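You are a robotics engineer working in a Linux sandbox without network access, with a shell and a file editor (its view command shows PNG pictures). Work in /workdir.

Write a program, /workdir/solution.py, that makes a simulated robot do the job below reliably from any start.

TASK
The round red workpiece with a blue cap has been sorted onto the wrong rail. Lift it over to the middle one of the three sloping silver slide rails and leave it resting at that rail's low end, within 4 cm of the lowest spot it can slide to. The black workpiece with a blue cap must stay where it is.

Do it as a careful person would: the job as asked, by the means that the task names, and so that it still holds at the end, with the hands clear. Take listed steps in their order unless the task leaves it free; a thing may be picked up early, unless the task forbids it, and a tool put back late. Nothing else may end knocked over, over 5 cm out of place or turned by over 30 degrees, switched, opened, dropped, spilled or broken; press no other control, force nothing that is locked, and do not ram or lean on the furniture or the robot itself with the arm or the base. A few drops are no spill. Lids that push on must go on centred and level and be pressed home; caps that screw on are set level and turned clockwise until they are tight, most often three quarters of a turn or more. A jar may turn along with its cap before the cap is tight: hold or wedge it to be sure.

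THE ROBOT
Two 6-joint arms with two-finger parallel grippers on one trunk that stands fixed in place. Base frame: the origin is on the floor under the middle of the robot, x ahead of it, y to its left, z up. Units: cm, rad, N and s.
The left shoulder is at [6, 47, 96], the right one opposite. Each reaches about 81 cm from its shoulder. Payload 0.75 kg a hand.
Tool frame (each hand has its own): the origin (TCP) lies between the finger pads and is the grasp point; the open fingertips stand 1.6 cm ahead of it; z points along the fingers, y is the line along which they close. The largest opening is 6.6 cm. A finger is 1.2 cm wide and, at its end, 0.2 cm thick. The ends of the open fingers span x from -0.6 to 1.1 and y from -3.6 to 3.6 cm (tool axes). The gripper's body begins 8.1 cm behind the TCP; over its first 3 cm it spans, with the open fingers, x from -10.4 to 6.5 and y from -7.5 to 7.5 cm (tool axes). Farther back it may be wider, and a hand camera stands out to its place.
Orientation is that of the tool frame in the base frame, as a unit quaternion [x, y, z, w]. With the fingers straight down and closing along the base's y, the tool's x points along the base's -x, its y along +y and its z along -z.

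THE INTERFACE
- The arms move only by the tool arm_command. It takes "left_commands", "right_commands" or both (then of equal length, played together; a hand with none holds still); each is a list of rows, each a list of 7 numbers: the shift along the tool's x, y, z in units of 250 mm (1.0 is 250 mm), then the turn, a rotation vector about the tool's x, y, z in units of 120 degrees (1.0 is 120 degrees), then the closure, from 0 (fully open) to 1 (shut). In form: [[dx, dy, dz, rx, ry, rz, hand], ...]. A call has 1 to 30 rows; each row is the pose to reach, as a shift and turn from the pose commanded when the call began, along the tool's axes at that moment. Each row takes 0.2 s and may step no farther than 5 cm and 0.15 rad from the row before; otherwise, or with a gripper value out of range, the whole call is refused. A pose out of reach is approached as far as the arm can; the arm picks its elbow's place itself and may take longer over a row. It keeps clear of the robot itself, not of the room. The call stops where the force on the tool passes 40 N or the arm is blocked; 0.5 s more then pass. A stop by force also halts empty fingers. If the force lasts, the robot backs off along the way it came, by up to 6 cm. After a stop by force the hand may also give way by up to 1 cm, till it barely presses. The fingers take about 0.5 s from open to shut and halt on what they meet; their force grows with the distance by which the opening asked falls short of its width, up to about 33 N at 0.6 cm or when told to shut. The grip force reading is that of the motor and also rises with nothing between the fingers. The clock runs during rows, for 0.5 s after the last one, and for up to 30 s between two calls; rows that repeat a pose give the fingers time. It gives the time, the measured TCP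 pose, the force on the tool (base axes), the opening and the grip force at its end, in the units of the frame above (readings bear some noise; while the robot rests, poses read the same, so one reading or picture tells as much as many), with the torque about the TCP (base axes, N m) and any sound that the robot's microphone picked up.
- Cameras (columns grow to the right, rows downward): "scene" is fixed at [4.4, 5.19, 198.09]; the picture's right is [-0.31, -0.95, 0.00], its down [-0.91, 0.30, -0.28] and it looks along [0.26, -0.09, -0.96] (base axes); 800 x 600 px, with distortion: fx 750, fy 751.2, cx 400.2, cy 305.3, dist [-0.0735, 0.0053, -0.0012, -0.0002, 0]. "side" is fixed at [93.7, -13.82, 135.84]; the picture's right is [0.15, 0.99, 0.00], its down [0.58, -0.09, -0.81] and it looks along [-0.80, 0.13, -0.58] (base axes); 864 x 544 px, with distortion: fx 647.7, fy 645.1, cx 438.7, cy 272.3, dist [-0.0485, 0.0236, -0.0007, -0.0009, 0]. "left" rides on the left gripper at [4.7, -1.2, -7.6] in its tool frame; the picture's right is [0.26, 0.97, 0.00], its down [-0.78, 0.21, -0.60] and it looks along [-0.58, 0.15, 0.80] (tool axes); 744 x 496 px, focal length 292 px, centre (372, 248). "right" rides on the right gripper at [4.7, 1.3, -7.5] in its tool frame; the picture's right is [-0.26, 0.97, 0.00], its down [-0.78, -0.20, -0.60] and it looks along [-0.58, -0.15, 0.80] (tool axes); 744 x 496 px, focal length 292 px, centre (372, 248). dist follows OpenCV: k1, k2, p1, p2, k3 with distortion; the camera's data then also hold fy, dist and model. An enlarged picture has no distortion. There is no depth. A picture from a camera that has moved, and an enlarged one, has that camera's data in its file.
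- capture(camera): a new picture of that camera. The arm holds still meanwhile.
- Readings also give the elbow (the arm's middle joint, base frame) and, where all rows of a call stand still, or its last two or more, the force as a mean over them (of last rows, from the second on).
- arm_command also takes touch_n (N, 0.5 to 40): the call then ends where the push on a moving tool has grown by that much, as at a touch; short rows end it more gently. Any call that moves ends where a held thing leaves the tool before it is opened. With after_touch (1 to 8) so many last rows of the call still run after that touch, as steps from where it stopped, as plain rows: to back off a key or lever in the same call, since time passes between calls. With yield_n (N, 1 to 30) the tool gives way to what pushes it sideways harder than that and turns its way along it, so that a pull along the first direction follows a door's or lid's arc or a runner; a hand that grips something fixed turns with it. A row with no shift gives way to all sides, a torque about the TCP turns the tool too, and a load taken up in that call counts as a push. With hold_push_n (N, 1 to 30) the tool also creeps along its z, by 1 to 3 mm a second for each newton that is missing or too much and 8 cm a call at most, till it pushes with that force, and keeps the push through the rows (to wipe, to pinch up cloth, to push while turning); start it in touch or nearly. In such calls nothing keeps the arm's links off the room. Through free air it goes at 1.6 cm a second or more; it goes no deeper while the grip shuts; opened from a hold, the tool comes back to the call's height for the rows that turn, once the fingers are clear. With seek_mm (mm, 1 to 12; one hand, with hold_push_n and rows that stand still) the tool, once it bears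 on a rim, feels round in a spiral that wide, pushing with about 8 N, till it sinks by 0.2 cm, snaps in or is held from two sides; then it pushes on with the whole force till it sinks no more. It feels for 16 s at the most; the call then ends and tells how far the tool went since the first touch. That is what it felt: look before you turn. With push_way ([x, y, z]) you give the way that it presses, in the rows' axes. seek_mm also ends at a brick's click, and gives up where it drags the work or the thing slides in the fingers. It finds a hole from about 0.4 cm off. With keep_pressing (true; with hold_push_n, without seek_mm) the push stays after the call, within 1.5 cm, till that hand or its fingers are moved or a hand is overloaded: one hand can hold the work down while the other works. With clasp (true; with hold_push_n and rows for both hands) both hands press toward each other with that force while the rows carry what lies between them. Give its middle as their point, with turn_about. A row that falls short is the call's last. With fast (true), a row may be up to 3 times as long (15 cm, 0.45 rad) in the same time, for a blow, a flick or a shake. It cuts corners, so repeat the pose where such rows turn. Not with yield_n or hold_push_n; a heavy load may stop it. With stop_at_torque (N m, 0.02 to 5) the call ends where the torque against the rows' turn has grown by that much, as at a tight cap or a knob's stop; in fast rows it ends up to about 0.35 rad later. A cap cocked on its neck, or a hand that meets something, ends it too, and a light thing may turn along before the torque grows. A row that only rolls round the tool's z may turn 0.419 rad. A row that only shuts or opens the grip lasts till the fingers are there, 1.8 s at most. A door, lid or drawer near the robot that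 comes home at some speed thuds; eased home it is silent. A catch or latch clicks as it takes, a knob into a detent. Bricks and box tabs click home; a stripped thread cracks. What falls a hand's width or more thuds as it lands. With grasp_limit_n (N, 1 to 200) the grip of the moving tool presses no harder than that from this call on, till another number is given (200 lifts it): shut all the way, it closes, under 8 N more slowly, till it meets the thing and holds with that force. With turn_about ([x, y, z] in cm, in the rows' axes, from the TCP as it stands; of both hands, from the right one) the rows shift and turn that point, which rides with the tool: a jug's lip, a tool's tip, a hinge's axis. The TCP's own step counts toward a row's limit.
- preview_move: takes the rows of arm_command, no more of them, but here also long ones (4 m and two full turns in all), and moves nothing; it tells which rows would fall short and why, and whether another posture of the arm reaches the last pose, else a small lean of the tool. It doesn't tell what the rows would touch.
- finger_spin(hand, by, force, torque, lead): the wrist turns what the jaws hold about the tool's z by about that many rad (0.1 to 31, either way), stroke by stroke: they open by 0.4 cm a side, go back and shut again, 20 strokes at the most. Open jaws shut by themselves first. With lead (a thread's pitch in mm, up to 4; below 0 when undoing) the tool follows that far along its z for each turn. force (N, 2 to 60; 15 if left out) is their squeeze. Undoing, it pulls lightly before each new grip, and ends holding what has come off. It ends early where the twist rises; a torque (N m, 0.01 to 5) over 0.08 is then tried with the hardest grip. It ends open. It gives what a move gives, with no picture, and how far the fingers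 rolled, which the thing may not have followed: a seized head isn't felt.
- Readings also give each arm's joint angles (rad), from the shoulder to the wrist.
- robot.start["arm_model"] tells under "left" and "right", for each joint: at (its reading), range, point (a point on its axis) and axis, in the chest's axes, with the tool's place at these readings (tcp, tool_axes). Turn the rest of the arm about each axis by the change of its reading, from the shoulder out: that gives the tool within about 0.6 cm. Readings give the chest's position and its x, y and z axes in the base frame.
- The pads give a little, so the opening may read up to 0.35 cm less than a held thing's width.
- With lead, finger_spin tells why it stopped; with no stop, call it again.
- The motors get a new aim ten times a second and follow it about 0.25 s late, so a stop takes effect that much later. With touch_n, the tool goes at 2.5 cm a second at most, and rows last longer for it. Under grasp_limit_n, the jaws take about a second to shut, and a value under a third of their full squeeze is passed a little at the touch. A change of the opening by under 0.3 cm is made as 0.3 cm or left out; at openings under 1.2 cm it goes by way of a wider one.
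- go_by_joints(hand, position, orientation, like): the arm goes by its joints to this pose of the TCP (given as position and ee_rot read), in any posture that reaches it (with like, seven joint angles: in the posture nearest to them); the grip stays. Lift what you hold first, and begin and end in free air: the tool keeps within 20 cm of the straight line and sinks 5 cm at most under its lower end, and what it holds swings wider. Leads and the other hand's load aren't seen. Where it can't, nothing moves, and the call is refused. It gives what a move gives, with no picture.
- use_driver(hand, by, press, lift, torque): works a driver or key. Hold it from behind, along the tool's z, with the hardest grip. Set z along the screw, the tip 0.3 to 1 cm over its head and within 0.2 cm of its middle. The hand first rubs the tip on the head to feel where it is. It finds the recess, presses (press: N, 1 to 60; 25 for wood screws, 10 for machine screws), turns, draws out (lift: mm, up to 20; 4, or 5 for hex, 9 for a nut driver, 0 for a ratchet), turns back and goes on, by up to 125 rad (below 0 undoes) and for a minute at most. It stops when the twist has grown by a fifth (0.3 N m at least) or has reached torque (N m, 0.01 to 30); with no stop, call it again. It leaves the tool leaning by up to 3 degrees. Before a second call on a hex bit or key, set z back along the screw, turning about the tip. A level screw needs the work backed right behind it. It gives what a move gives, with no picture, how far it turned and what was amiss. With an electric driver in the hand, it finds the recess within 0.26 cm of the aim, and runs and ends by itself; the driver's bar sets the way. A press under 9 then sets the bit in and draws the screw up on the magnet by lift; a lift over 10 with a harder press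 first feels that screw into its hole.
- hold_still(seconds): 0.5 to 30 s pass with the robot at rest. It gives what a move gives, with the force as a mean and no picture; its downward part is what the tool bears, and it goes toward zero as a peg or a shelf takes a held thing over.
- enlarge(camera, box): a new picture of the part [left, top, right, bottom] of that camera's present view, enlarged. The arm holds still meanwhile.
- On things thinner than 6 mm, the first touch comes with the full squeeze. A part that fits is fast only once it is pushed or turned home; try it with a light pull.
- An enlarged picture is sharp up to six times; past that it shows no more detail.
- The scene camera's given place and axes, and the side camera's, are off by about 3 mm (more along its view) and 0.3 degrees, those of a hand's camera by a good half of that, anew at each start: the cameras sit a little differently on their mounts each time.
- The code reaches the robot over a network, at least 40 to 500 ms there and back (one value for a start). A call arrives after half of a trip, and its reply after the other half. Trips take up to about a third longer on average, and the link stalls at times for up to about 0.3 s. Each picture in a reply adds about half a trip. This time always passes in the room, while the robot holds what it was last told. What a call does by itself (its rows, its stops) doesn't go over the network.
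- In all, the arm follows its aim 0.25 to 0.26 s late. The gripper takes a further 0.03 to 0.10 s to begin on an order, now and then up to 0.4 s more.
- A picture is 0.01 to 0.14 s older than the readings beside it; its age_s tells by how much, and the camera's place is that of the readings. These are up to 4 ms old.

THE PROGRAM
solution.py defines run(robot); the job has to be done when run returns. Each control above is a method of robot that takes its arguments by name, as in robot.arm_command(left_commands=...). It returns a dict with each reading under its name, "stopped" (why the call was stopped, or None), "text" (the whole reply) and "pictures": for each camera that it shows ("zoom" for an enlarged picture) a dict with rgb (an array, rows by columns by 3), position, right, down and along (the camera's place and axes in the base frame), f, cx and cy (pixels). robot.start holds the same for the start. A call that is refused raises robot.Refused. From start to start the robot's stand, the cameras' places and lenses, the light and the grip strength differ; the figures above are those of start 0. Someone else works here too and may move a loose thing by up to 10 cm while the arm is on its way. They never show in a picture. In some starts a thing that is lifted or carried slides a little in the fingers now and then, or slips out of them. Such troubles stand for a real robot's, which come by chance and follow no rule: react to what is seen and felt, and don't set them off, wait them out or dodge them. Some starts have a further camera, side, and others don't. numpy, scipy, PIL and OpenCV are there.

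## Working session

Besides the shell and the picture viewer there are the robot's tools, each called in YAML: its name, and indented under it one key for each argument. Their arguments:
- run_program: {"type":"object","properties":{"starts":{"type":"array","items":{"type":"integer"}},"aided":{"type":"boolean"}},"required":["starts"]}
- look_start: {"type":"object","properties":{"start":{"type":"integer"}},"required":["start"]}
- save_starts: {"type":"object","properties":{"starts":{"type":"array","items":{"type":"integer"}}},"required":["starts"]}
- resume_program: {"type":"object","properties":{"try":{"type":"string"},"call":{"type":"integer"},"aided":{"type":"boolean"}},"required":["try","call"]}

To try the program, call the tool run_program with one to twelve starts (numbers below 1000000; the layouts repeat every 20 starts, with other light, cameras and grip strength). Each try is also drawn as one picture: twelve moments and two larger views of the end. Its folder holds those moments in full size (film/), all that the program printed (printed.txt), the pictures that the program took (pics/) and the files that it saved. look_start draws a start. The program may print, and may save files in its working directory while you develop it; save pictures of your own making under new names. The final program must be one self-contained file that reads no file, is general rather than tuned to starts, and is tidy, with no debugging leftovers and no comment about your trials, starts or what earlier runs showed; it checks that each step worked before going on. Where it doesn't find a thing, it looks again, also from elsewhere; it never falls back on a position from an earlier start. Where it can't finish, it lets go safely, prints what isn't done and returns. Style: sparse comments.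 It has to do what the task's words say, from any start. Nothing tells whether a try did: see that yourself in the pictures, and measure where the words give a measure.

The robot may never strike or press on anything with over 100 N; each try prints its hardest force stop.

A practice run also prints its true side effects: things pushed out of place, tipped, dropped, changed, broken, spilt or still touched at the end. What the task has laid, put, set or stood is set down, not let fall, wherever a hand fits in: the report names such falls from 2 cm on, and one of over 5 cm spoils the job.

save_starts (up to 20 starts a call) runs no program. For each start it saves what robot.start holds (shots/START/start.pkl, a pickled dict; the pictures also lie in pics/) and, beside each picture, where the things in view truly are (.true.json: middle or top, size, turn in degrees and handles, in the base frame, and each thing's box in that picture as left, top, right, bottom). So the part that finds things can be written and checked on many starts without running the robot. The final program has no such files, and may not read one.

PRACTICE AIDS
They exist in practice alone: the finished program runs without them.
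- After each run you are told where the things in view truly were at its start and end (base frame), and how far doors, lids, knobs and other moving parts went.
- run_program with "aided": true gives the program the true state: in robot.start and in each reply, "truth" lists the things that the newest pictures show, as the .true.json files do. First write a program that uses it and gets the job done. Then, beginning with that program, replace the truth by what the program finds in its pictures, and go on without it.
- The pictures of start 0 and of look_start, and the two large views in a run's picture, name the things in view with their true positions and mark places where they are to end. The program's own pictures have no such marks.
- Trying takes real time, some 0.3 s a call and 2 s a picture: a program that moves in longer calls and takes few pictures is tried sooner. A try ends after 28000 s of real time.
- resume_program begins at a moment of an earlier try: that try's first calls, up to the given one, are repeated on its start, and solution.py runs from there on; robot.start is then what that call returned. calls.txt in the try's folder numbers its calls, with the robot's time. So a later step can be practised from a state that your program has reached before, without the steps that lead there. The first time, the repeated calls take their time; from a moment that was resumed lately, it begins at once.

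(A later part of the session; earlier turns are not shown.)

run_program:
  starts: [112,113,114,115,116,117,118,119,120,121,122,123]

```text
start 112: the program ran to its end; ended at 37 s after 33 calls; force stops 0; side effects: none; picture: runs/019_start112/film.png
truly, at the start (base frame, cm): capped workpiece middle [37.8, -0.6, 81.3], turned -90.0 degrees; second slide rail top [47.4, -8.2, 83.6], turned -90.0 degrees; sorter air pressure knob middle [34.9, -25.3, 95.1], turned to 1440.0 degrees (shut 0.0, open 2400.0); cap middle [37.2, -0.6, 82.8], turned -90.0 degrees; workpiece middle [57.7, 11.0, 94.7], turned 25.0 degrees; workpiece middle [57.7, 11.0, 92.2], turned 2.0 degrees; workpiece middle [57.7, 11.0, 89.7], turned -21.0 degrees; workpiece middle [57.7, 11.0, 87.2], turned -44.0 degrees; sorter air valve middle [39.3, -25.3, 83.6], turned to 90.0 degrees (shut 0.0, open 90.0); cap middle [40.0, 29.0, 81.3], turned -90.0 degrees; cap feeder air pressure knob middle [35.0, -40.5, 93.6], turned to 1440.0 degrees (shut 0.0, open 2400.0); capped workpiece middle [40.0, 29.0, 79.7], turned -90.0 degrees; first belt pusher middle [65.9, -0.6, 90.4], slid to 0.0 (shut 0.0, open 6.2); cap feeder air valve middle [39.4, -40.5, 82.1], turned to 90.0 degrees (shut 0.0, open 90.0); second belt pusher middle [65.9, -8.2, 90.4], slid to 0.0 (shut 0.0, open 6.2); third belt pusher middle [65.9, -15.9, 90.4], slid to 0.0 (shut 0.0, open 6.2)
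truly, at the end (base frame, cm): capped workpiece middle [37.8, -8.2, 81.3], turned -89.0 degrees; second slide rail top [47.4, -8.2, 83.6], turned -90.0 degrees; cap middle [37.2, -8.2, 82.8], turned -89.0 degrees; sorter air pressure knob middle [34.9, -25.3, 95.1], turned to 1440.0 degrees (shut 0.0, open 2400.0); sorter air valve middle [39.3, -25.3, 83.6], turned to 90.0 degrees (shut 0.0, open 90.0); cap middle [40.0, 29.0, 81.3], turned -90.0 degrees; capped workpiece middle [40.0, 29.0, 79.7], turned -90.0 degrees; workpiece middle [57.7, 11.0, 94.7], turned 25.0 degrees; workpiece middle [57.7, 11.0, 92.2], turned 2.0 degrees; workpiece middle [57.7, 11.0, 89.7], turned -21.0 degrees; cap feeder air pressure knob middle [35.0, -40.5, 93.6], turned to 1440.0 degrees (shut 0.0, open 2400.0); workpiece middle [57.7, 11.0, 87.2], turned -44.0 degrees; second belt pusher middle [65.9, -8.2, 90.4], slid to 0.0 (shut 0.0, open 6.2); first belt pusher middle [65.9, -0.6, 90.4], slid to 0.0 (shut 0.0, open 6.2); cap feeder air valve middle [39.4, -40.5, 82.1], turned to 90.0 degrees (shut 0.0, open 90.0); third belt pusher middle [65.9, -15.9, 90.4], slid to 0.0 (shut 0.0, open 6.2)
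truly, parts that move: sorter air pressure knob turns from 0 (shut) to 2400 (open) degrees: 1440 at the start, 1440 to 1440 on the way, 1440 at the end; sorter air valve turns from 0 (shut) to 90 (open) degrees: 90 at the start, 90 to 90 on the way, 90 at the end; cap feeder air pressure knob turns from 0 (shut) to 2400 (open) degrees: 1440 at the start, 1440 to 1440 on the way, 1440 at the end; first belt pusher slides from 0 (shut) to 62 (open) mm: 0 at the start, 0 to 0 on the way, 0 at the end; cap feeder air valve turns from 0 (shut) to 90 (open) degrees: 90 at the start, 90 to 90 on the way, 90 at the end; second belt pusher slides from 0 (shut) to 62 (open) mm: 0 at the start, 0 to 0 on the way, 0 at the end; third belt pusher slides from 0 (shut) to 62 (open) mm: 0 at the start, 0 to 0 on the way, 0 at the end; workpiece magazine pusher slides from 0 (shut) to 80 (open) mm: 0 at the start, 0 to 0 on the way, 0 at the end
The red workpiece rests at the low end of the middle rail.

start 113: the program ran to its end; ended at 34 s after 34 calls; force stops 0; side effects: none; picture: runs/019_start113/film.png
truly, at the start (base frame, cm): capped workpiece middle [47.8, -0.6, 81.3], turned -90.0 degrees; second slide rail top [57.4, -8.2, 83.6], turned -90.0 degrees; sorter air pressure knob middle [44.9, -25.3, 95.1], turned to 1440.0 degrees (shut 0.0, open 2400.0); sorter air valve middle [49.3, -25.3, 83.6], turned to 90.0 degrees (shut 0.0, open 90.0); cap feeder air pressure knob middle [45.0, -40.5, 93.6], turned to 1440.0 degrees (shut 0.0, open 2400.0); cap middle [47.2, -0.6, 82.8], turned -90.0 degrees; cap feeder air valve middle [49.4, -40.5, 82.1], turned to 90.0 degrees (shut 0.0, open 90.0); workpiece magazine pusher middle [60.5,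 11.0, 82.2], slid to 0.0 (shut 0.0, open 8.0); cap middle [50.0, 29.0, 81.3], turned -90.0 degrees; workpiece middle [67.7, 11.0, 94.7], turned 25.0 degrees; capped workpiece middle [50.0, 29.0, 79.7], turned -90.0 degrees; workpiece middle [67.7, 11.0, 92.2], turned 2.0 degrees; workpiece middle [67.7, 11.0, 89.7], turned -21.0 degrees; workpiece middle [67.7, 11.0, 87.2], turned -44.0 degrees; workpiece middle [67.7, 11.0, 82.2], turned -90.0 degrees; cap magazine pusher middle [62.8, -41.3, 81.6], slid to 0.0 (shut 0.0, open 8.0)
truly, at the end (base frame, cm): capped workpiece middle [47.7, -8.2, 81.3], turned -85.0 degrees; second slide rail top [57.4, -8.2, 83.6], turned -90.0 degrees; cap middle [47.2, -8.2, 82.8], turned -85.0 degrees; sorter air pressure knob middle [44.9, -25.3, 95.1], turned to 1440.0 degrees (shut 0.0, open 2400.0); sorter air valve middle [49.3, -25.3, 83.6], turned to 90.0 degrees (shut 0.0, open 90.0); workpiece magazine pusher middle [60.5, 11.0, 82.2], slid to 0.0 (shut 0.0, open 8.0); workpiece middle [67.7, 11.0, 94.7], turned 25.0 degrees; workpiece middle [67.7, 11.0, 92.2], turned 2.0 degrees; workpiece middle [67.7, 11.0, 89.7], turned -21.0 degrees; workpiece middle [67.7, 11.0, 87.2], turned -44.0 degrees; cap middle [50.0, 29.0, 81.3], turned -90.0 degrees; cap feeder air pressure knob middle [45.0, -40.5, 93.6], turned to 1440.0 degrees (shut 0.0, open 2400.0); capped workpiece middle [50.0, 29.0, 79.7], turned -90.0 degrees; workpiece middle [67.7, 11.0, 82.2], turned -90.0 degrees; first belt pusher middle [75.9, -0.6, 90.4], slid to 0.0 (shut 0.0, open 6.2); second belt pusher middle [75.9, -8.2, 90.4], slid to 0.0 (shut 0.0, open 6.2)
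truly, parts that move: sorter air pressure knob turns from 0 (shut) to 2400 (open) degrees: 1440 at the start, 1440 to 1440 on the way, 1440 at the end; sorter air valve turns from 0 (shut) to 90 (open) degrees: 90 at the start, 90 to 90 on the way, 90 at the end; cap feeder air pressure knob turns from 0 (shut) to 2400 (open) degrees: 1440 at the start, 1440 to 1440 on the way, 1440 at the end; cap feeder air valve turns from 0 (shut) to 90 (open) degrees: 90 at the start, 90 to 90 on the way, 90 at the end; workpiece magazine pusher slides from 0 (shut) to 80 (open) mm: 0 at the start, 0 to 0 on the way, 0 at the end; cap magazine pusher slides from 0 (shut) to 80 (open) mm: 0 at the start, 0 to 0 on the way, 0 at the end; third belt pusher slides from 0 (shut) to 62 (open) mm: 0 at the start, 0 to 0 on the way, 0 at the end; second belt pusher slides from 0 (shut) to 62 (open) mm: 0 at the start, 0 to 0 on the way, 0 at the end
The red workpiece rests at the low end of the middle rail.

start 114: the program ran to its end; ended at 43 s after 34 calls; force stops 0; side effects: none; picture: runs/019_start114/film.png
truly, at the start (base frame, cm): capped workpiece middle [42.8, -0.6, 81.3], turned -90.0 degrees; second slide rail top [52.4, -8.2, 83.6], turned -90.0 degrees; sorter air pressure knob middle [39.9, -25.3, 95.1], turned to 1440.0 degrees (shut 0.0, open 2400.0); sorter air valve middle [44.3, -25.3, 83.6], turned to 90.0 degrees (shut 0.0, open 90.0); cap feeder air pressure knob middle [40.0, -40.5, 93.6], turned to 1440.0 degrees (shut 0.0, open 2400.0); cap middle [42.2, -0.6, 82.8], turned -90.0 degrees; cap middle [45.0, 29.0, 81.3], turned -90.0 degrees; capped workpiece middle [45.0, 29.0, 79.7], turned -90.0 degrees; workpiece magazine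 pusher middle [55.5, 11.0, 82.2], slid to 0.0 (shut 0.0, open 8.0); cap feeder air valve middle [44.4, -40.5, 82.1], turned to 90.0 degrees (shut 0.0, open 90.0); workpiece middle [62.7, 11.0, 94.7], turned 25.0 degrees; workpiece middle [62.7, 11.0, 92.2], turned 2.0 degrees; workpiece middle [62.7, 11.0, 89.7], turned -21.0 degrees; workpiece middle [62.7, 11.0, 87.2], turned -44.0 degrees; third belt pusher middle [70.9, -15.9, 90.4], slid to 0.0 (shut 0.0, open 6.2); cap magazine pusher middle [57.8, -41.3, 81.6], slid to 0.0 (shut 0.0, open 8.0)
truly, at the end (base frame, cm): capped workpiece middle [42.8, -8.2, 81.3], turned -88.0 degrees; second slide rail top [52.4, -8.2, 83.6], turned -90.0 degrees; cap middle [42.2, -8.2, 82.8], turned -88.0 degrees; sorter air pressure knob middle [39.9, -25.3, 95.1], turned to 1440.0 degrees (shut 0.0, open 2400.0); sorter air valve middle [44.3, -25.3, 83.6], turned to 90.0 degrees (shut 0.0, open 90.0); cap middle [45.0, 29.0, 81.3], turned -90.0 degrees; workpiece middle [62.7, 11.0, 94.7], turned 25.0 degrees; capped workpiece middle [45.0, 29.0, 79.7], turned -90.0 degrees; workpiece middle [62.7, 11.0, 92.2], turned 2.0 degrees; workpiece middle [62.7, 11.0, 89.7], turned -21.0 degrees; workpiece middle [62.7, 11.0, 87.2], turned -44.0 degrees; cap feeder air pressure knob middle [40.0, -40.5, 93.6], turned to 1440.0 degrees (shut 0.0, open 2400.0); first belt pusher middle [70.9, -0.6, 90.4], slid to 0.0 (shut 0.0, open 6.2); second belt pusher middle [70.9, -8.2, 90.4], slid to 0.0 (shut 0.0, open 6.2); cap feeder air valve middle [44.4, -40.5, 82.1], turned to 90.0 degrees (shut 0.0, open 90.0); third belt pusher middle [70.9, -15.9, 90.4], slid to 0.0 (shut 0.0, open 6.2)
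truly, parts that move: sorter air pressure knob turns from 0 (shut) to 2400 (open) degrees: 1440 at the start, 1440 to 1440 on the way, 1440 at the end; sorter air valve turns from 0 (shut) to 90 (open) degrees: 90 at the start, 90 to 90 on the way, 90 at the end; cap feeder air pressure knob turns from 0 (shut) to 2400 (open) degrees: 1440 at the start, 1440 to 1440 on the way, 1440 at the end; workpiece magazine pusher slides from 0 (shut) to 80 (open) mm: 0 at the start, 0 to 0 on the way, 0 at the end; cap feeder air valve turns from 0 (shut) to 90 (open) degrees: 90 at the start, 90 to 90 on the way, 90 at the end; third belt pusher slides from 0 (shut) to 62 (open) mm: 0 at the start, 0 to 0 on the way, 0 at the end; cap magazine pusher slides from 0 (shut) to 80 (open) mm: 0 at the start, 0 to 0 on the way, 0 at the end; second belt pusher slides from 0 (shut) to 62 (open) mm: 0 at the start, 0 to 0 on the way, 0 at the end
The red workpiece rests at the low end of the middle rail.

start 115: the program ran to its end; ended at 35 s after 33 calls; force stops 0; side effects: none; picture: runs/019_start115/film.png
truly, at the start (base frame, cm): capped workpiece middle [42.8, -0.6, 81.3], turned -90.0 degrees; second slide rail top [52.3, -8.2, 83.6], turned -90.0 degrees; sorter air pressure knob middle [39.9, -25.3, 95.1], turned to 1440.0 degrees (shut 0.0, open 2400.0); cap feeder air pressure knob middle [40.0, -40.5, 93.6], turned to 1440.0 degrees (shut 0.0, open 2400.0); sorter air valve middle [44.3, -25.3, 83.6], turned to 90.0 degrees (shut 0.0, open 90.0); cap middle [42.2, -0.6, 82.8], turned -90.0 degrees; cap feeder air valve middle [44.4, -40.5, 82.1], turned to 90.0 degrees (shut 0.0, open 90.0); workpiece middle [62.7, 11.0, 94.7], turned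 25.0 degrees; cap middle [45.0, 29.0, 81.3], turned -90.0 degrees; workpiece middle [62.7, 11.0, 92.2], turned 2.0 degrees; cap magazine pusher middle [57.8, -41.3, 81.6], slid to 0.0 (shut 0.0, open 8.0); cap middle [57.8, -48.5, 88.1], turned -5.0 degrees; workpiece middle [62.7, 11.0, 89.7], turned -21.0 degrees; third belt pusher middle [70.9, -15.9, 90.4], slid to 0.0 (shut 0.0, open 6.2); capped workpiece middle [45.0, 29.0, 79.7], turned -90.0 degrees; cap middle [57.8, -48.5, 86.8], turned -22.0 degrees
truly, at the end (base frame, cm): capped workpiece middle [42.8, -8.2, 81.3], turned -89.0 degrees; second slide rail top [52.3, -8.2, 83.6], turned -90.0 degrees; cap middle [42.2, -8.2, 82.8], turned -89.0 degrees; sorter air pressure knob middle [39.9, -25.3, 95.1], turned to 1440.0 degrees (shut 0.0, open 2400.0); sorter air valve middle [44.3, -25.3, 83.6], turned to 90.0 degrees (shut 0.0, open 90.0); cap middle [45.0, 29.0, 81.3], turned -90.0 degrees; workpiece middle [62.7, 11.0, 94.7], turned 25.0 degrees; capped workpiece middle [45.0, 29.0, 79.7], turned -90.0 degrees; workpiece middle [62.7, 11.0, 92.2], turned 2.0 degrees; workpiece middle [62.7, 11.0, 89.7], turned -21.0 degrees; cap feeder air pressure knob middle [40.0, -40.5, 93.6], turned to 1440.0 degrees (shut 0.0, open 2400.0); workpiece middle [62.7, 11.0, 87.2], turned -44.0 degrees; first belt pusher middle [70.9, -0.6, 90.4], slid to 0.0 (shut 0.0, open 6.2); second belt pusher middle [70.9, -8.2, 90.4], slid to 0.0 (shut 0.0, open 6.2); cap feeder air valve middle [44.4, -40.5, 82.1], turned to 90.0 degrees (shut 0.0, open 90.0); third belt pusher middle [70.9, -15.9, 90.4], slid to 0.0 (shut 0.0, open 6.2)
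truly, parts that move: sorter air pressure knob turns from 0 (shut) to 2400 (open) degrees: 1440 at the start, 1440 to 1440 on the way, 1440 at the end; cap feeder air pressure knob turns from 0 (shut) to 2400 (open) degrees: 1440 at the start, 1440 to 1440 on the way, 1440 at the end; sorter air valve turns from 0 (shut) to 90 (open) degrees: 90 at the start, 90 to 90 on the way, 90 at the end; cap feeder air valve turns from 0 (shut) to 90 (open) degrees: 90 at the start, 90 to 90 on the way, 90 at the end; cap magazine pusher slides from 0 (shut) to 80 (open) mm: 0 at the start, 0 to 0 on the way, 0 at the end; third belt pusher slides from 0 (shut) to 62 (open) mm: 0 at the start, 0 to 0 on the way, 0 at the end; second belt pusher slides from 0 (shut) to 62 (open) mm: 0 at the start, 0 to 0 on the way, 0 at the end; first belt pusher slides from 0 (shut) to 62 (open) mm: 0 at the start, 0 to 0 on the way, 0 at the end
The red workpiece rests at the low end of the middle rail.

start 116: the program ran to its end; ended at 44 s after 34 calls; force stops 0; side effects: none; picture: runs/019_start116/film.png
truly, at the start (base frame, cm): capped workpiece middle [42.8, -0.6, 81.3], turned -90.0 degrees; second slide rail top [52.3, -8.2, 83.6], turned -90.0 degrees; sorter air pressure knob middle [39.9, -25.3, 95.1], turned to 1440.0 degrees (shut 0.0, open 2400.0); cap middle [42.2, -0.6, 82.8], turned -90.0 degrees; sorter air valve middle [44.3, -25.3, 83.6], turned to 90.0 degrees (shut 0.0, open 90.0); cap middle [45.0, 29.0, 81.3], turned -90.0 degrees; cap feeder air pressure knob middle [40.0, -40.5, 93.6], turned to 1440.0 degrees (shut 0.0, open 2400.0); workpiece magazine pusher middle [55.5, 11.0, 82.2], slid to 0.0 (shut 0.0, open 8.0); capped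 workpiece middle [45.0, 29.0, 79.7], turned -90.0 degrees; workpiece middle [62.7, 11.0, 94.7], turned 25.0 degrees; workpiece middle [62.7, 11.0, 92.2], turned 2.0 degrees; workpiece middle [62.7, 11.0, 89.7], turned -21.0 degrees; workpiece middle [62.7, 11.0, 87.2], turned -44.0 degrees; workpiece middle [62.7, 11.0, 82.2], turned -90.0 degrees; cap feeder air valve middle [44.4, -40.5, 82.1], turned to 90.0 degrees (shut 0.0, open 90.0); first belt pusher middle [70.9, -0.6, 90.4], slid to 0.0 (shut 0.0, open 6.2)
truly, at the end (base frame, cm): capped workpiece middle [42.8, -8.2, 81.3], turned -91.0 degrees; second slide rail top [52.3, -8.2, 83.6], turned -90.0 degrees; cap middle [42.2, -8.2, 82.8], turned -91.0 degrees; sorter air pressure knob middle [39.9, -25.3, 95.1], turned to 1440.0 degrees (shut 0.0, open 2400.0); sorter air valve middle [44.3, -25.3, 83.6], turned to 90.0 degrees (shut 0.0, open 90.0); workpiece magazine pusher middle [55.5, 11.0, 82.2], slid to 0.0 (shut 0.0, open 8.0); cap middle [45.0, 29.0, 81.3], turned -90.0 degrees; workpiece middle [62.7, 11.0, 94.7], turned 25.0 degrees; workpiece middle [62.7, 11.0, 92.2], turned 2.0 degrees; workpiece middle [62.7, 11.0, 89.7], turned -21.0 degrees; capped workpiece middle [45.0, 29.0, 79.7], turned -90.0 degrees; workpiece middle [62.7, 11.0, 87.2], turned -44.0 degrees; cap feeder air pressure knob middle [40.0, -40.5, 93.6], turned to 1440.0 degrees (shut 0.0, open 2400.0); workpiece middle [62.7, 11.0, 82.2], turned -90.0 degrees; first belt pusher middle [70.9, -0.6, 90.4], slid to 0.0 (shut 0.0, open 6.2); second belt pusher middle [70.9, -8.2, 90.4], slid to 0.0 (shut 0.0, open 6.2)
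truly, parts that move: sorter air pressure knob turns from 0 (shut) to 2400 (open) degrees: 1440 at the start, 1440 to 1440 on the way, 1440 at the end; sorter air valve turns from 0 (shut) to 90 (open) degrees: 90 at the start, 90 to 90 on the way, 90 at the end; cap feeder air pressure knob turns from 0 (shut) to 2400 (open) degrees: 1440 at the start, 1440 to 1440 on the way, 1440 at the end; workpiece magazine pusher slides from 0 (shut) to 80 (open) mm: 0 at the start, 0 to 0 on the way, 0 at the end; cap feeder air valve turns from 0 (shut) to 90 (open) degrees: 90 at the start, 90 to 90 on the way, 90 at the end; first belt pusher slides from 0 (shut) to 62 (open) mm: 0 at the start, 0 to 0 on the way, 0 at the end; third belt pusher slides from 0 (shut) to 62 (open) mm: 0 at the start, 0 to 0 on the way, 0 at the end; second belt pusher slides from 0 (shut) to 62 (open) mm: 0 at the start, 0 to 0 on the way, 0 at the end
The red workpiece rests at the low end of the middle rail.

start 117: the program ran to its end; ended at 41 s after 33 calls; force stops 0; side effects: none; picture: runs/019_start117/film.png
truly, at the start (base frame, cm): capped workpiece middle [42.8, -0.6, 81.3], turned -90.0 degrees; second slide rail top [52.4, -8.2, 83.6], turned -90.0 degrees; sorter air pressure knob middle [39.9, -25.3, 95.1], turned to 1440.0 degrees (shut 0.0, open 2400.0); cap middle [42.2, -0.6, 82.8], turned -90.0 degrees; sorter air valve middle [44.3, -25.3, 83.6], turned to 90.0 degrees (shut 0.0, open 90.0); cap feeder air pressure knob middle [40.0, -40.5, 93.6], turned to 1440.0 degrees (shut 0.0, open 2400.0); cap middle [45.0, 29.0, 81.3], turned -90.0 degrees; workpiece magazine pusher middle [55.5, 11.0, 82.2], slid to 0.0 (shut 0.0, open 8.0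); capped workpiece middle [45.0, 29.0, 79.7], turned -90.0 degrees; workpiece middle [62.7, 11.0, 94.7], turned 25.0 degrees; workpiece middle [62.7, 11.0, 92.2], turned 2.0 degrees; workpiece middle [62.7, 11.0, 89.7], turned -21.0 degrees; workpiece middle [62.7, 11.0, 87.2], turned -44.0 degrees; cap feeder air valve middle [44.4, -40.5, 82.1], turned to 90.0 degrees (shut 0.0, open 90.0)
truly, at the end (base frame, cm): capped workpiece middle [42.8, -8.2, 81.3], turned -89.0 degrees; second slide rail top [52.4, -8.2, 83.6], turned -90.0 degrees; cap middle [42.2, -8.2, 82.8], turned -89.0 degrees; sorter air pressure knob middle [39.9, -25.3, 95.1], turned to 1440.0 degrees (shut 0.0, open 2400.0); sorter air valve middle [44.3, -25.3, 83.6], turned to 90.0 degrees (shut 0.0, open 90.0); cap middle [45.0, 29.0, 81.3], turned -90.0 degrees; workpiece magazine pusher middle [55.5, 11.0, 82.2], slid to 0.0 (shut 0.0, open 8.0); capped workpiece middle [45.0, 29.0, 79.7], turned -90.0 degrees; workpiece middle [62.7, 11.0, 94.7], turned 25.0 degrees; workpiece middle [62.7, 11.0, 92.2], turned 2.0 degrees; workpiece middle [62.7, 11.0, 89.7], turned -21.0 degrees; cap feeder air pressure knob middle [40.0, -40.5, 93.6], turned to 1440.0 degrees (shut 0.0, open 2400.0); workpiece middle [62.7, 11.0, 87.2], turned -44.0 degrees; cap feeder air valve middle [44.4, -40.5, 82.1], turned to 90.0 degrees (shut 0.0, open 90.0); first belt pusher middle [70.9, -0.6, 90.4], slid to 0.0 (shut 0.0, open 6.2); second belt pusher middle [70.9, -8.2, 90.4], slid to 0.0 (shut 0.0, open 6.2)
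truly, parts that move: sorter air pressure knob turns from 0 (shut) to 2400 (open) degrees: 1440 at the start, 1440 to 1440 on the way, 1440 at the end; sorter air valve turns from 0 (shut) to 90 (open) degrees: 90 at the start, 90 to 90 on the way, 90 at the end; cap feeder air pressure knob turns from 0 (shut) to 2400 (open) degrees: 1440 at the start, 1440 to 1440 on the way, 1440 at the end; workpiece magazine pusher slides from 0 (shut) to 80 (open) mm: 0 at the start, 0 to 0 on the way, 0 at the end; cap feeder air valve turns from 0 (shut) to 90 (open) degrees: 90 at the start, 90 to 90 on the way, 90 at the end; second belt pusher slides from 0 (shut) to 62 (open) mm: 0 at the start, 0 to 0 on the way, 0 at the end; first belt pusher slides from 0 (shut) to 62 (open) mm: 0 at the start, 0 to 0 on the way, 0 at the end; third belt pusher slides from 0 (shut) to 62 (open) mm: 0 at the start, 0 to 0 on the way, 0 at the end
The red workpiece rests at the low end of the middle rail.

start 118: the program ran to its end; ended at 43 s after 34 calls; force stops 0; side effects: none; picture: runs/019_start118/film.png
truly, at the start (base frame, cm): capped workpiece middle [42.8, -0.6, 81.3], turned -90.0 degrees; second slide rail top [52.3, -8.2, 83.6], turned -90.0 degrees; sorter air pressure knob middle [39.9, -25.3, 95.1], turned to 1440.0 degrees (shut 0.0, open 2400.0); cap feeder air pressure knob middle [40.0, -40.5, 93.6], turned to 1440.0 degrees (shut 0.0, open 2400.0); sorter air valve middle [44.3, -25.3, 83.6], turned to 90.0 degrees (shut 0.0, open 90.0); cap middle [42.2, -0.6, 82.8], turned -90.0 degrees; cap feeder air valve middle [44.4, -40.5, 82.1], turned to 90.0 degrees (shut 0.0, open 90.0); workpiece middle [62.7, 11.0, 94.7], turned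 25.0 degrees; cap middle [45.0, 29.0, 81.3], turned -90.0 degrees; workpiece middle [62.7, 11.0, 92.2], turned 2.0 degrees; cap magazine pusher middle [57.8, -41.3, 81.6], slid to 0.0 (shut 0.0, open 8.0); capped workpiece middle [45.0, 29.0, 79.7], turned -90.0 degrees; cap middle [57.8, -48.5, 88.1], turned -5.0 degrees; workpiece middle [62.7, 11.0, 89.7], turned -21.0 degrees; cap middle [57.8, -48.5, 86.8], turned -22.0 degrees; workpiece middle [62.7, 11.0, 87.2], turned -44.0 degrees
truly, at the end (base frame, cm): capped workpiece middle [42.8, -8.2, 81.3], turned -90.0 degrees; second slide rail top [52.3, -8.2, 83.6], turned -90.0 degrees; cap middle [42.2, -8.2, 82.8], turned -90.0 degrees; sorter air pressure knob middle [39.9, -25.3, 95.1], turned to 1440.0 degrees (shut 0.0, open 2400.0); sorter air valve middle [44.3, -25.3, 83.6], turned to 90.0 degrees (shut 0.0, open 90.0); cap middle [45.0, 29.0, 81.3], turned -90.0 degrees; workpiece middle [62.7, 11.0, 94.7], turned 25.0 degrees; capped workpiece middle [45.0, 29.0, 79.7], turned -90.0 degrees; workpiece middle [62.7, 11.0, 92.2], turned 2.0 degrees; workpiece middle [62.7, 11.0, 89.7], turned -21.0 degrees; cap feeder air pressure knob middle [40.0, -40.5, 93.6], turned to 1440.0 degrees (shut 0.0, open 2400.0); workpiece middle [62.7, 11.0, 87.2], turned -44.0 degrees; workpiece middle [62.7, 11.0, 82.2], turned -90.0 degrees; second belt pusher middle [70.9, -8.2, 90.4], slid to 0.0 (shut 0.0, open 6.2); first belt pusher middle [70.9, -0.6, 90.4], slid to 0.0 (shut 0.0, open 6.2); cap feeder air valve middle [44.4, -40.5, 82.1], turned to 90.0 degrees (shut 0.0, open 90.0)
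truly, parts that move: sorter air pressure knob turns from 0 (shut) to 2400 (open) degrees: 1440 at the start, 1440 to 1440 on the way, 1440 at the end; cap feeder air pressure knob turns from 0 (shut) to 2400 (open) degrees: 1440 at the start, 1440 to 1440 on the way, 1440 at the end; sorter air valve turns from 0 (shut) to 90 (open) degrees: 90 at the start, 90 to 90 on the way, 90 at the end; cap feeder air valve turns from 0 (shut) to 90 (open) degrees: 90 at the start, 90 to 90 on the way, 90 at the end; cap magazine pusher slides from 0 (shut) to 80 (open) mm: 0 at the start, 0 to 0 on the way, 0 at the end; third belt pusher slides from 0 (shut) to 62 (open) mm: 0 at the start, 0 to 0 on the way, 0 at the end; second belt pusher slides from 0 (shut) to 62 (open) mm: 0 at the start, 0 to 0 on the way, 0 at the end; first belt pusher slides from 0 (shut) to 62 (open) mm: 0 at the start, 0 to 0 on the way, 0 at the end
The red workpiece rests at the low end of the middle rail.

start 119: the program ran to its end; ended at 58 s after 50 calls; force stops 0; side effects: none; picture: runs/019_start119/film.png
truly, at the start (base frame, cm): capped workpiece middle [42.8, -0.6, 81.3], turned -90.0 degrees; second slide rail top [52.3, -8.2, 83.6], turned -90.0 degrees; sorter air pressure knob middle [39.9, -25.3, 95.1], turned to 1440.0 degrees (shut 0.0, open 2400.0); cap feeder air pressure knob middle [40.0, -40.5, 93.6], turned to 1440.0 degrees (shut 0.0, open 2400.0); sorter air valve middle [44.3, -25.3, 83.6], turned to 90.0 degrees (shut 0.0, open 90.0); cap middle [42.2, -0.6, 82.8], turned -90.0 degrees; cap feeder air valve middle [44.4, -40.5, 82.1], turned to 90.0 degrees (shut 0.0, open 90.0); cap middle [45.0, 29.0, 81.3], turned -90.0 degrees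; workpiece middle [62.7, 11.0, 94.7], turned 25.0 degrees; workpiece middle [62.7, 11.0, 92.2], turned 2.0 degrees; capped workpiece middle [45.0, 29.0, 79.7], turned -90.0 degrees; workpiece middle [62.7, 11.0, 89.7], turned -21.0 degrees; workpiece middle [62.7, 11.0, 87.2], turned -44.0 degrees; workpiece middle [62.7, 11.0, 82.2], turned -90.0 degrees; third belt pusher middle [70.9, -15.9, 90.4], slid to 0.0 (shut 0.0, open 6.2); cap middle [57.8, -48.5, 88.1], turned -5.0 degrees
truly, at the end (base frame, cm): capped workpiece middle [42.8, -8.2, 81.3], turned -87.0 degrees; second slide rail top [52.3, -8.2, 83.6], turned -90.0 degrees; cap middle [42.2, -8.2, 82.8], turned -87.0 degrees; sorter air pressure knob middle [39.9, -25.3, 95.1], turned to 1440.0 degrees (shut 0.0, open 2400.0); sorter air valve middle [44.3, -25.3, 83.6], turned to 90.0 degrees (shut 0.0, open 90.0); cap middle [45.0, 29.0, 81.3], turned -90.0 degrees; workpiece middle [62.7, 11.0, 94.7], turned 25.0 degrees; workpiece middle [62.7, 11.0, 92.2], turned 2.0 degrees; workpiece middle [62.7, 11.0, 89.7], turned -21.0 degrees; capped workpiece middle [45.0, 29.0, 79.7], turned -90.0 degrees; workpiece middle [62.7, 11.0, 87.2], turned -44.0 degrees; cap feeder air pressure knob middle [40.0, -40.5, 93.6], turned to 1440.0 degrees (shut 0.0, open 2400.0); workpiece middle [62.7, 11.0, 82.2], turned -90.0 degrees; first belt pusher middle [70.9, -0.6, 90.4], slid to 0.0 (shut 0.0, open 6.2); second belt pusher middle [70.9, -8.2, 90.4], slid to 0.0 (shut 0.0, open 6.2); cap feeder air valve middle [44.4, -40.5, 82.1], turned to 90.0 degrees (shut 0.0, open 90.0)
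truly, parts that move: sorter air pressure knob turns from 0 (shut) to 2400 (open) degrees: 1440 at the start, 1440 to 1440 on the way, 1440 at the end; cap feeder air pressure knob turns from 0 (shut) to 2400 (open) degrees: 1440 at the start, 1440 to 1440 on the way, 1440 at the end; sorter air valve turns from 0 (shut) to 90 (open) degrees: 90 at the start, 90 to 90 on the way, 90 at the end; cap feeder air valve turns from 0 (shut) to 90 (open) degrees: 90 at the start, 90 to 90 on the way, 90 at the end; third belt pusher slides from 0 (shut) to 62 (open) mm: 0 at the start, 0 to 0 on the way, 0 at the end; second belt pusher slides from 0 (shut) to 62 (open) mm: 0 at the start, 0 to 0 on the way, 0 at the end; first belt pusher slides from 0 (shut) to 62 (open) mm: 0 at the start, 0 to 0 on the way, 0 at the end; workpiece magazine pusher slides from 0 (shut) to 80 (open) mm: 0 at the start, 0 to 0 on the way, 0 at the end
The red workpiece rests at the low end of the middle rail.

start 120: the program ran to its end; ended at 38 s after 33 calls; force stops 0; side effects: none; picture: runs/019_start120/film.png
truly, at the start (base frame, cm): capped workpiece middle [37.8, -0.6, 81.3], turned -90.0 degrees; second slide rail top [47.4, -8.2, 83.6], turned -90.0 degrees; sorter air pressure knob middle [34.9, -25.3, 95.1], turned to 1440.0 degrees (shut 0.0, open 2400.0); cap middle [37.2, -0.6, 82.8], turned -90.0 degrees; cap feeder air pressure knob middle [35.0, -40.5, 93.6], turned to 1440.0 degrees (shut 0.0, open 2400.0); sorter air valve middle [39.3, -25.3, 83.6], turned to 90.0 degrees (shut 0.0, open 90.0); workpiece middle [57.7, 11.0, 94.7], turned 25.0 degrees; workpiece middle [57.7, 11.0, 92.2], turned 2.0 degrees; workpiece middle [57.7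, 11.0, 89.7], turned -21.0 degrees; cap middle [40.0, 29.0, 81.3], turned -90.0 degrees; workpiece middle [57.7, 11.0, 87.2], turned -44.0 degrees; capped workpiece middle [40.0, 29.0, 79.7], turned -90.0 degrees; cap feeder air valve middle [39.4, -40.5, 82.1], turned to 90.0 degrees (shut 0.0, open 90.0); first belt pusher middle [65.9, -0.6, 90.4], slid to 0.0 (shut 0.0, open 6.2); third belt pusher middle [65.9, -15.9, 90.4], slid to 0.0 (shut 0.0, open 6.2); cap magazine pusher middle [52.8, -41.3, 81.6], slid to 0.0 (shut 0.0, open 8.0)
truly, at the end (base frame, cm): capped workpiece middle [37.8, -8.2, 81.3], turned -90.0 degrees; second slide rail top [47.4, -8.2, 83.6], turned -90.0 degrees; cap middle [37.2, -8.2, 82.8], turned -90.0 degrees; sorter air pressure knob middle [34.9, -25.3, 95.1], turned to 1440.0 degrees (shut 0.0, open 2400.0); sorter air valve middle [39.3, -25.3, 83.6], turned to 90.0 degrees (shut 0.0, open 90.0); cap middle [40.0, 29.0, 81.3], turned -90.0 degrees; capped workpiece middle [40.0, 29.0, 79.7], turned -90.0 degrees; workpiece middle [57.7, 11.0, 94.7], turned 25.0 degrees; workpiece middle [57.7, 11.0, 92.2], turned 2.0 degrees; workpiece middle [57.7, 11.0, 89.7], turned -21.0 degrees; cap feeder air pressure knob middle [35.0, -40.5, 93.6], turned to 1440.0 degrees (shut 0.0, open 2400.0); workpiece middle [57.7, 11.0, 87.2], turned -44.0 degrees; first belt pusher middle [65.9, -0.6, 90.4], slid to 0.0 (shut 0.0, open 6.2); second belt pusher middle [65.9, -8.2, 90.4], slid to 0.0 (shut 0.0, open 6.2); cap feeder air valve middle [39.4, -40.5, 82.1], turned to 90.0 degrees (shut 0.0, open 90.0); third belt pusher middle [65.9, -15.9, 90.4], slid to 0.0 (shut 0.0, open 6.2)
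truly, parts that move: sorter air pressure knob turns from 0 (shut) to 2400 (open) degrees: 1440 at the start, 1440 to 1440 on the way, 1440 at the end; cap feeder air pressure knob turns from 0 (shut) to 2400 (open) degrees: 1440 at the start, 1440 to 1440 on the way, 1440 at the end; sorter air valve turns from 0 (shut) to 90 (open) degrees: 90 at the start, 90 to 90 on the way, 90 at the end; cap feeder air valve turns from 0 (shut) to 90 (open) degrees: 90 at the start, 90 to 90 on the way, 90 at the end; first belt pusher slides from 0 (shut) to 62 (open) mm: 0 at the start, 0 to 0 on the way, 0 at the end; third belt pusher slides from 0 (shut) to 62 (open) mm: 0 at the start, 0 to 0 on the way, 0 at the end; cap magazine pusher slides from 0 (shut) to 80 (open) mm: 0 at the start, 0 to 0 on the way, 0 at the end; second belt pusher slides from 0 (shut) to 62 (open) mm: 0 at the start, 0 to 0 on the way, 0 at the end
The red workpiece rests at the low end of the middle rail.

start 121: the program ran to its end; ended at 47 s after 40 calls; force stops 0; side effects: none; picture: runs/019_start121/film.png
truly, at the start (base frame, cm): capped workpiece middle [47.8, -0.6, 81.3], turned -90.0 degrees; second slide rail top [57.4, -8.2, 83.6], turned -90.0 degrees; sorter air pressure knob middle [44.9, -25.3, 95.1], turned to 1440.0 degrees (shut 0.0, open 2400.0); cap middle [47.2, -0.6, 82.8], turned -90.0 degrees; cap feeder air pressure knob middle [45.0, -40.5, 93.6], turned to 1440.0 degrees (shut 0.0, open 2400.0); sorter air valve middle [49.3, -25.3, 83.6], turned to 90.0 degrees (shut 0.0, open 90.0); cap middle [50.0, 29.0, 81.3], turned -90.0 degrees; capped workpiece middle [50.0, 29.0, 79.7], turned -90.0 degrees; cap feeder air valve middle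 [49.4, -40.5, 82.1], turned to 90.0 degrees (shut 0.0, open 90.0); workpiece middle [67.7, 11.0, 94.7], turned 25.0 degrees; workpiece middle [67.7, 11.0, 92.2], turned 2.0 degrees; workpiece middle [67.7, 11.0, 89.7], turned -21.0 degrees; workpiece middle [67.7, 11.0, 87.2], turned -44.0 degrees; cap magazine pusher middle [62.8, -41.3, 81.6], slid to 0.0 (shut 0.0, open 8.0); cap middle [62.8, -48.5, 88.1], turned -5.0 degrees; cap middle [62.8, -48.5, 86.8], turned -22.0 degrees
truly, at the end (base frame, cm): capped workpiece middle [47.8, -8.2, 81.3], turned -89.0 degrees; second slide rail top [57.4, -8.2, 83.6], turned -90.0 degrees; cap middle [47.2, -8.2, 82.8], turned -89.0 degrees; sorter air pressure knob middle [44.9, -25.3, 95.1], turned to 1440.0 degrees (shut 0.0, open 2400.0); sorter air valve middle [49.3, -25.3, 83.6], turned to 90.0 degrees (shut 0.0, open 90.0); workpiece middle [67.7, 11.0, 94.7], turned 25.0 degrees; workpiece middle [67.7, 11.0, 92.2], turned 2.0 degrees; workpiece middle [67.7, 11.0, 89.7], turned -21.0 degrees; workpiece middle [67.7, 11.0, 87.2], turned -44.0 degrees; cap middle [50.0, 29.0, 81.3], turned -90.0 degrees; cap feeder air pressure knob middle [45.0, -40.5, 93.6], turned to 1440.0 degrees (shut 0.0, open 2400.0); capped workpiece middle [50.0, 29.0, 79.7], turned -90.0 degrees; first belt pusher middle [75.9, -0.6, 90.4], slid to 0.0 (shut 0.0, open 6.2); second belt pusher middle [75.9, -8.2, 90.4], slid to 0.0 (shut 0.0, open 6.2); cap feeder air valve middle [49.4, -40.5, 82.1], turned to 90.0 degrees (shut 0.0, open 90.0); third belt pusher middle [75.9, -15.9, 90.4], slid to 0.0 (shut 0.0, open 6.2)
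truly, parts that move: sorter air pressure knob turns from 0 (shut) to 2400 (open) degrees: 1440 at the start, 1440 to 1440 on the way, 1440 at the end; cap feeder air pressure knob turns from 0 (shut) to 2400 (open) degrees: 1440 at the start, 1440 to 1440 on the way, 1440 at the end; sorter air valve turns from 0 (shut) to 90 (open) degrees: 90 at the start, 90 to 90 on the way, 90 at the end; cap feeder air valve turns from 0 (shut) to 90 (open) degrees: 90 at the start, 90 to 90 on the way, 90 at the end; cap magazine pusher slides from 0 (shut) to 80 (open) mm: 0 at the start, 0 to 0 on the way, 0 at the end; third belt pusher slides from 0 (shut) to 62 (open) mm: 0 at the start, 0 to 0 on the way, 0 at the end; second belt pusher slides from 0 (shut) to 62 (open) mm: 0 at the start, 0 to 0 on the way, 0 at the end; first belt pusher slides from 0 (shut) to 62 (open) mm: 0 at the start, 0 to 0 on the way, 0 at the end
The red workpiece rests at the low end of the middle rail.

start 122: the program ran to its end; ended at 66 s after 49 calls; force stops 0; side effects: none; picture: runs/019_start122/film.png
truly, at the start (base frame, cm): capped workpiece middle [42.8, -0.6, 81.3], turned -90.0 degrees; second slide rail top [52.3, -8.2, 83.6], turned -90.0 degrees; sorter air pressure knob middle [39.9, -25.3, 95.1], turned to 1440.0 degrees (shut 0.0, open 2400.0); cap middle [42.2, -0.6, 82.8], turned -90.0 degrees; workpiece magazine pusher middle [55.5, 11.0, 82.2], slid to 0.0 (shut 0.0, open 8.0); workpiece middle [62.7, 11.0, 94.7], turned 25.0 degrees; workpiece middle [62.7, 11.0, 92.2], turned 2.0 degrees; sorter air valve middle [44.3, -25.3, 83.6], turned to 90.0 degrees (shut 0.0, open 90.0); workpiece middle [62.7, 11.0, 89.7], turned -21.0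 degrees; cap middle [45.0, 29.0, 81.3], turned -90.0 degrees; cap feeder air pressure knob middle [40.0, -40.5, 93.6], turned to 1440.0 degrees (shut 0.0, open 2400.0); workpiece middle [62.7, 11.0, 87.2], turned -44.0 degrees; capped workpiece middle [45.0, 29.0, 79.7], turned -90.0 degrees; first belt pusher middle [70.9, -0.6, 90.4], slid to 0.0 (shut 0.0, open 6.2); cap feeder air valve middle [44.4, -40.5, 82.1], turned to 90.0 degrees (shut 0.0, open 90.0); second belt pusher middle [70.9, -8.2, 90.4], slid to 0.0 (shut 0.0, open 6.2)
truly, at the end (base frame, cm): capped workpiece middle [42.7, -8.2, 81.3], turned -97.0 degrees; second slide rail top [52.3, -8.2, 83.6], turned -90.0 degrees; cap middle [42.2, -8.2, 82.8], turned -97.0 degrees; sorter air pressure knob middle [39.9, -25.3, 95.1], turned to 1440.0 degrees (shut 0.0, open 2400.0); sorter air valve middle [44.3, -25.3, 83.6], turned to 90.0 degrees (shut 0.0, open 90.0); workpiece magazine pusher middle [55.5, 11.0, 82.2], slid to 0.0 (shut 0.0, open 8.0); cap middle [45.0, 29.0, 81.3], turned -90.0 degrees; workpiece middle [62.7, 11.0, 94.7], turned 25.0 degrees; workpiece middle [62.7, 11.0, 92.2], turned 2.0 degrees; capped workpiece middle [45.0, 29.0, 79.7], turned -90.0 degrees; workpiece middle [62.7, 11.0, 89.7], turned -21.0 degrees; workpiece middle [62.7, 11.0, 87.2], turned -44.0 degrees; cap feeder air pressure knob middle [40.0, -40.5, 93.6], turned to 1440.0 degrees (shut 0.0, open 2400.0); first belt pusher middle [70.9, -0.6, 90.4], slid to 0.0 (shut 0.0, open 6.2); second belt pusher middle [70.9, -8.2, 90.4], slid to 0.0 (shut 0.0, open 6.2); cap feeder air valve middle [44.4, -40.5, 82.1], turned to 90.0 degrees (shut 0.0, open 90.0)
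truly, parts that move: sorter air pressure knob turns from 0 (shut) to 2400 (open) degrees: 1440 at the start, 1440 to 1440 on the way, 1440 at the end; workpiece magazine pusher slides from 0 (shut) to 80 (open) mm: 0 at the start, 0 to 0 on the way, 0 at the end; sorter air valve turns from 0 (shut) to 90 (open) degrees: 90 at the start, 90 to 90 on the way, 90 at the end; cap feeder air pressure knob turns from 0 (shut) to 2400 (open) degrees: 1440 at the start, 1440 to 1440 on the way, 1440 at the end; first belt pusher slides from 0 (shut) to 62 (open) mm: 0 at the start, 0 to 0 on the way, 0 at the end; cap feeder air valve turns from 0 (shut) to 90 (open) degrees: 90 at the start, 90 to 90 on the way, 90 at the end; second belt pusher slides from 0 (shut) to 62 (open) mm: 0 at the start, 0 to 0 on the way, 0 at the end; third belt pusher slides from 0 (shut) to 62 (open) mm: 0 at the start, 0 to 0 on the way, 0 at the end
The red workpiece rests at the low end of the middle rail.

start 123: the program ran to its end; ended at 61 s after 43 calls; force stops 0; side effects: none; picture: runs/019_start123/film.png
truly, at the start (base frame, cm): capped workpiece middle [37.8, -0.6, 81.3], turned -90.0 degrees; second slide rail top [47.4, -8.2, 83.6], turned -90.0 degrees; sorter air pressure knob middle [34.9, -25.3, 95.1], turned to 1440.0 degrees (shut 0.0, open 2400.0); cap middle [37.2, -0.6, 82.8], turned -90.0 degrees; sorter air valve middle [39.3, -25.3, 83.6], turned to 90.0 degrees (shut 0.0, open 90.0); workpiece magazine pusher middle [50.5, 11.0, 82.2], slid to 0.0 (shut 0.0, open 8.0); cap feeder air pressure knob middle [35.0, -40.5, 93.6], turned to 1440.0 degrees (shut 0.0, open 2400.0); workpiece middle [57.7, 11.0, 94.7], turned 25.0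 degrees; workpiece middle [57.7, 11.0, 92.2], turned 2.0 degrees; workpiece middle [57.7, 11.0, 89.7], turned -21.0 degrees; workpiece middle [57.7, 11.0, 87.2], turned -44.0 degrees; cap middle [40.0, 29.0, 81.3], turned -90.0 degrees; workpiece middle [57.7, 11.0, 82.2], turned -90.0 degrees; capped workpiece middle [40.0, 29.0, 79.7], turned -90.0 degrees; cap feeder air valve middle [39.4, -40.5, 82.1], turned to 90.0 degrees (shut 0.0, open 90.0); third belt pusher middle [65.9, -15.9, 90.4], slid to 0.0 (shut 0.0, open 6.2)
truly, at the end (base frame, cm): capped workpiece middle [37.7, -8.2, 81.3], turned -94.0 degrees; second slide rail top [47.4, -8.2, 83.6], turned -90.0 degrees; cap middle [37.2, -8.2, 82.8], turned -94.0 degrees; sorter air pressure knob middle [34.9, -25.3, 95.1], turned to 1440.0 degrees (shut 0.0, open 2400.0); sorter air valve middle [39.3, -25.3, 83.6], turned to 90.0 degrees (shut 0.0, open 90.0); cap middle [40.0, 29.0, 81.3], turned -90.0 degrees; capped workpiece middle [40.0, 29.0, 79.7], turned -90.0 degrees; workpiece middle [57.7, 11.0, 94.7], turned 25.0 degrees; workpiece middle [57.7, 11.0, 92.2], turned 2.0 degrees; workpiece middle [57.7, 11.0, 89.7], turned -21.0 degrees; workpiece middle [57.7, 11.0, 87.2], turned -44.0 degrees; cap feeder air pressure knob middle [35.0, -40.5, 93.6], turned to 1440.0 degrees (shut 0.0, open 2400.0); workpiece middle [57.7, 11.0, 82.2], turned -90.0 degrees; first belt pusher middle [65.9, -0.6, 90.4], slid to 0.0 (shut 0.0, open 6.2); second belt pusher middle [65.9, -8.2, 90.4], slid to 0.0 (shut 0.0, open 6.2); cap feeder air valve middle [39.4, -40.5, 82.1], turned to 90.0 degrees (shut 0.0, open 90.0)
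truly, parts that move: sorter air pressure knob turns from 0 (shut) to 2400 (open) degrees: 1440 at the start, 1440 to 1440 on the way, 1440 at the end; sorter air valve turns from 0 (shut) to 90 (open) degrees: 90 at the start, 90 to 90 on the way, 90 at the end; workpiece magazine pusher slides from 0 (shut) to 80 (open) mm: 0 at the start, 0 to 0 on the way, 0 at the end; cap feeder air pressure knob turns from 0 (shut) to 2400 (open) degrees: 1440 at the start, 1440 to 1440 on the way, 1440 at the end; cap feeder air valve turns from 0 (shut) to 90 (open) degrees: 90 at the start, 90 to 90 on the way, 90 at the end; third belt pusher slides from 0 (shut) to 62 (open) mm: 0 at the start, 0 to 0 on the way, 0 at the end; second belt pusher slides from 0 (shut) to 62 (open) mm: 0 at the start, 0 to 0 on the way, 0 at the end; first belt pusher slides from 0 (shut) to 62 (open) mm: 0 at the start, 0 to 0 on the way, 0 at the end
The red workpiece rests at the low end of the middle rail.
```

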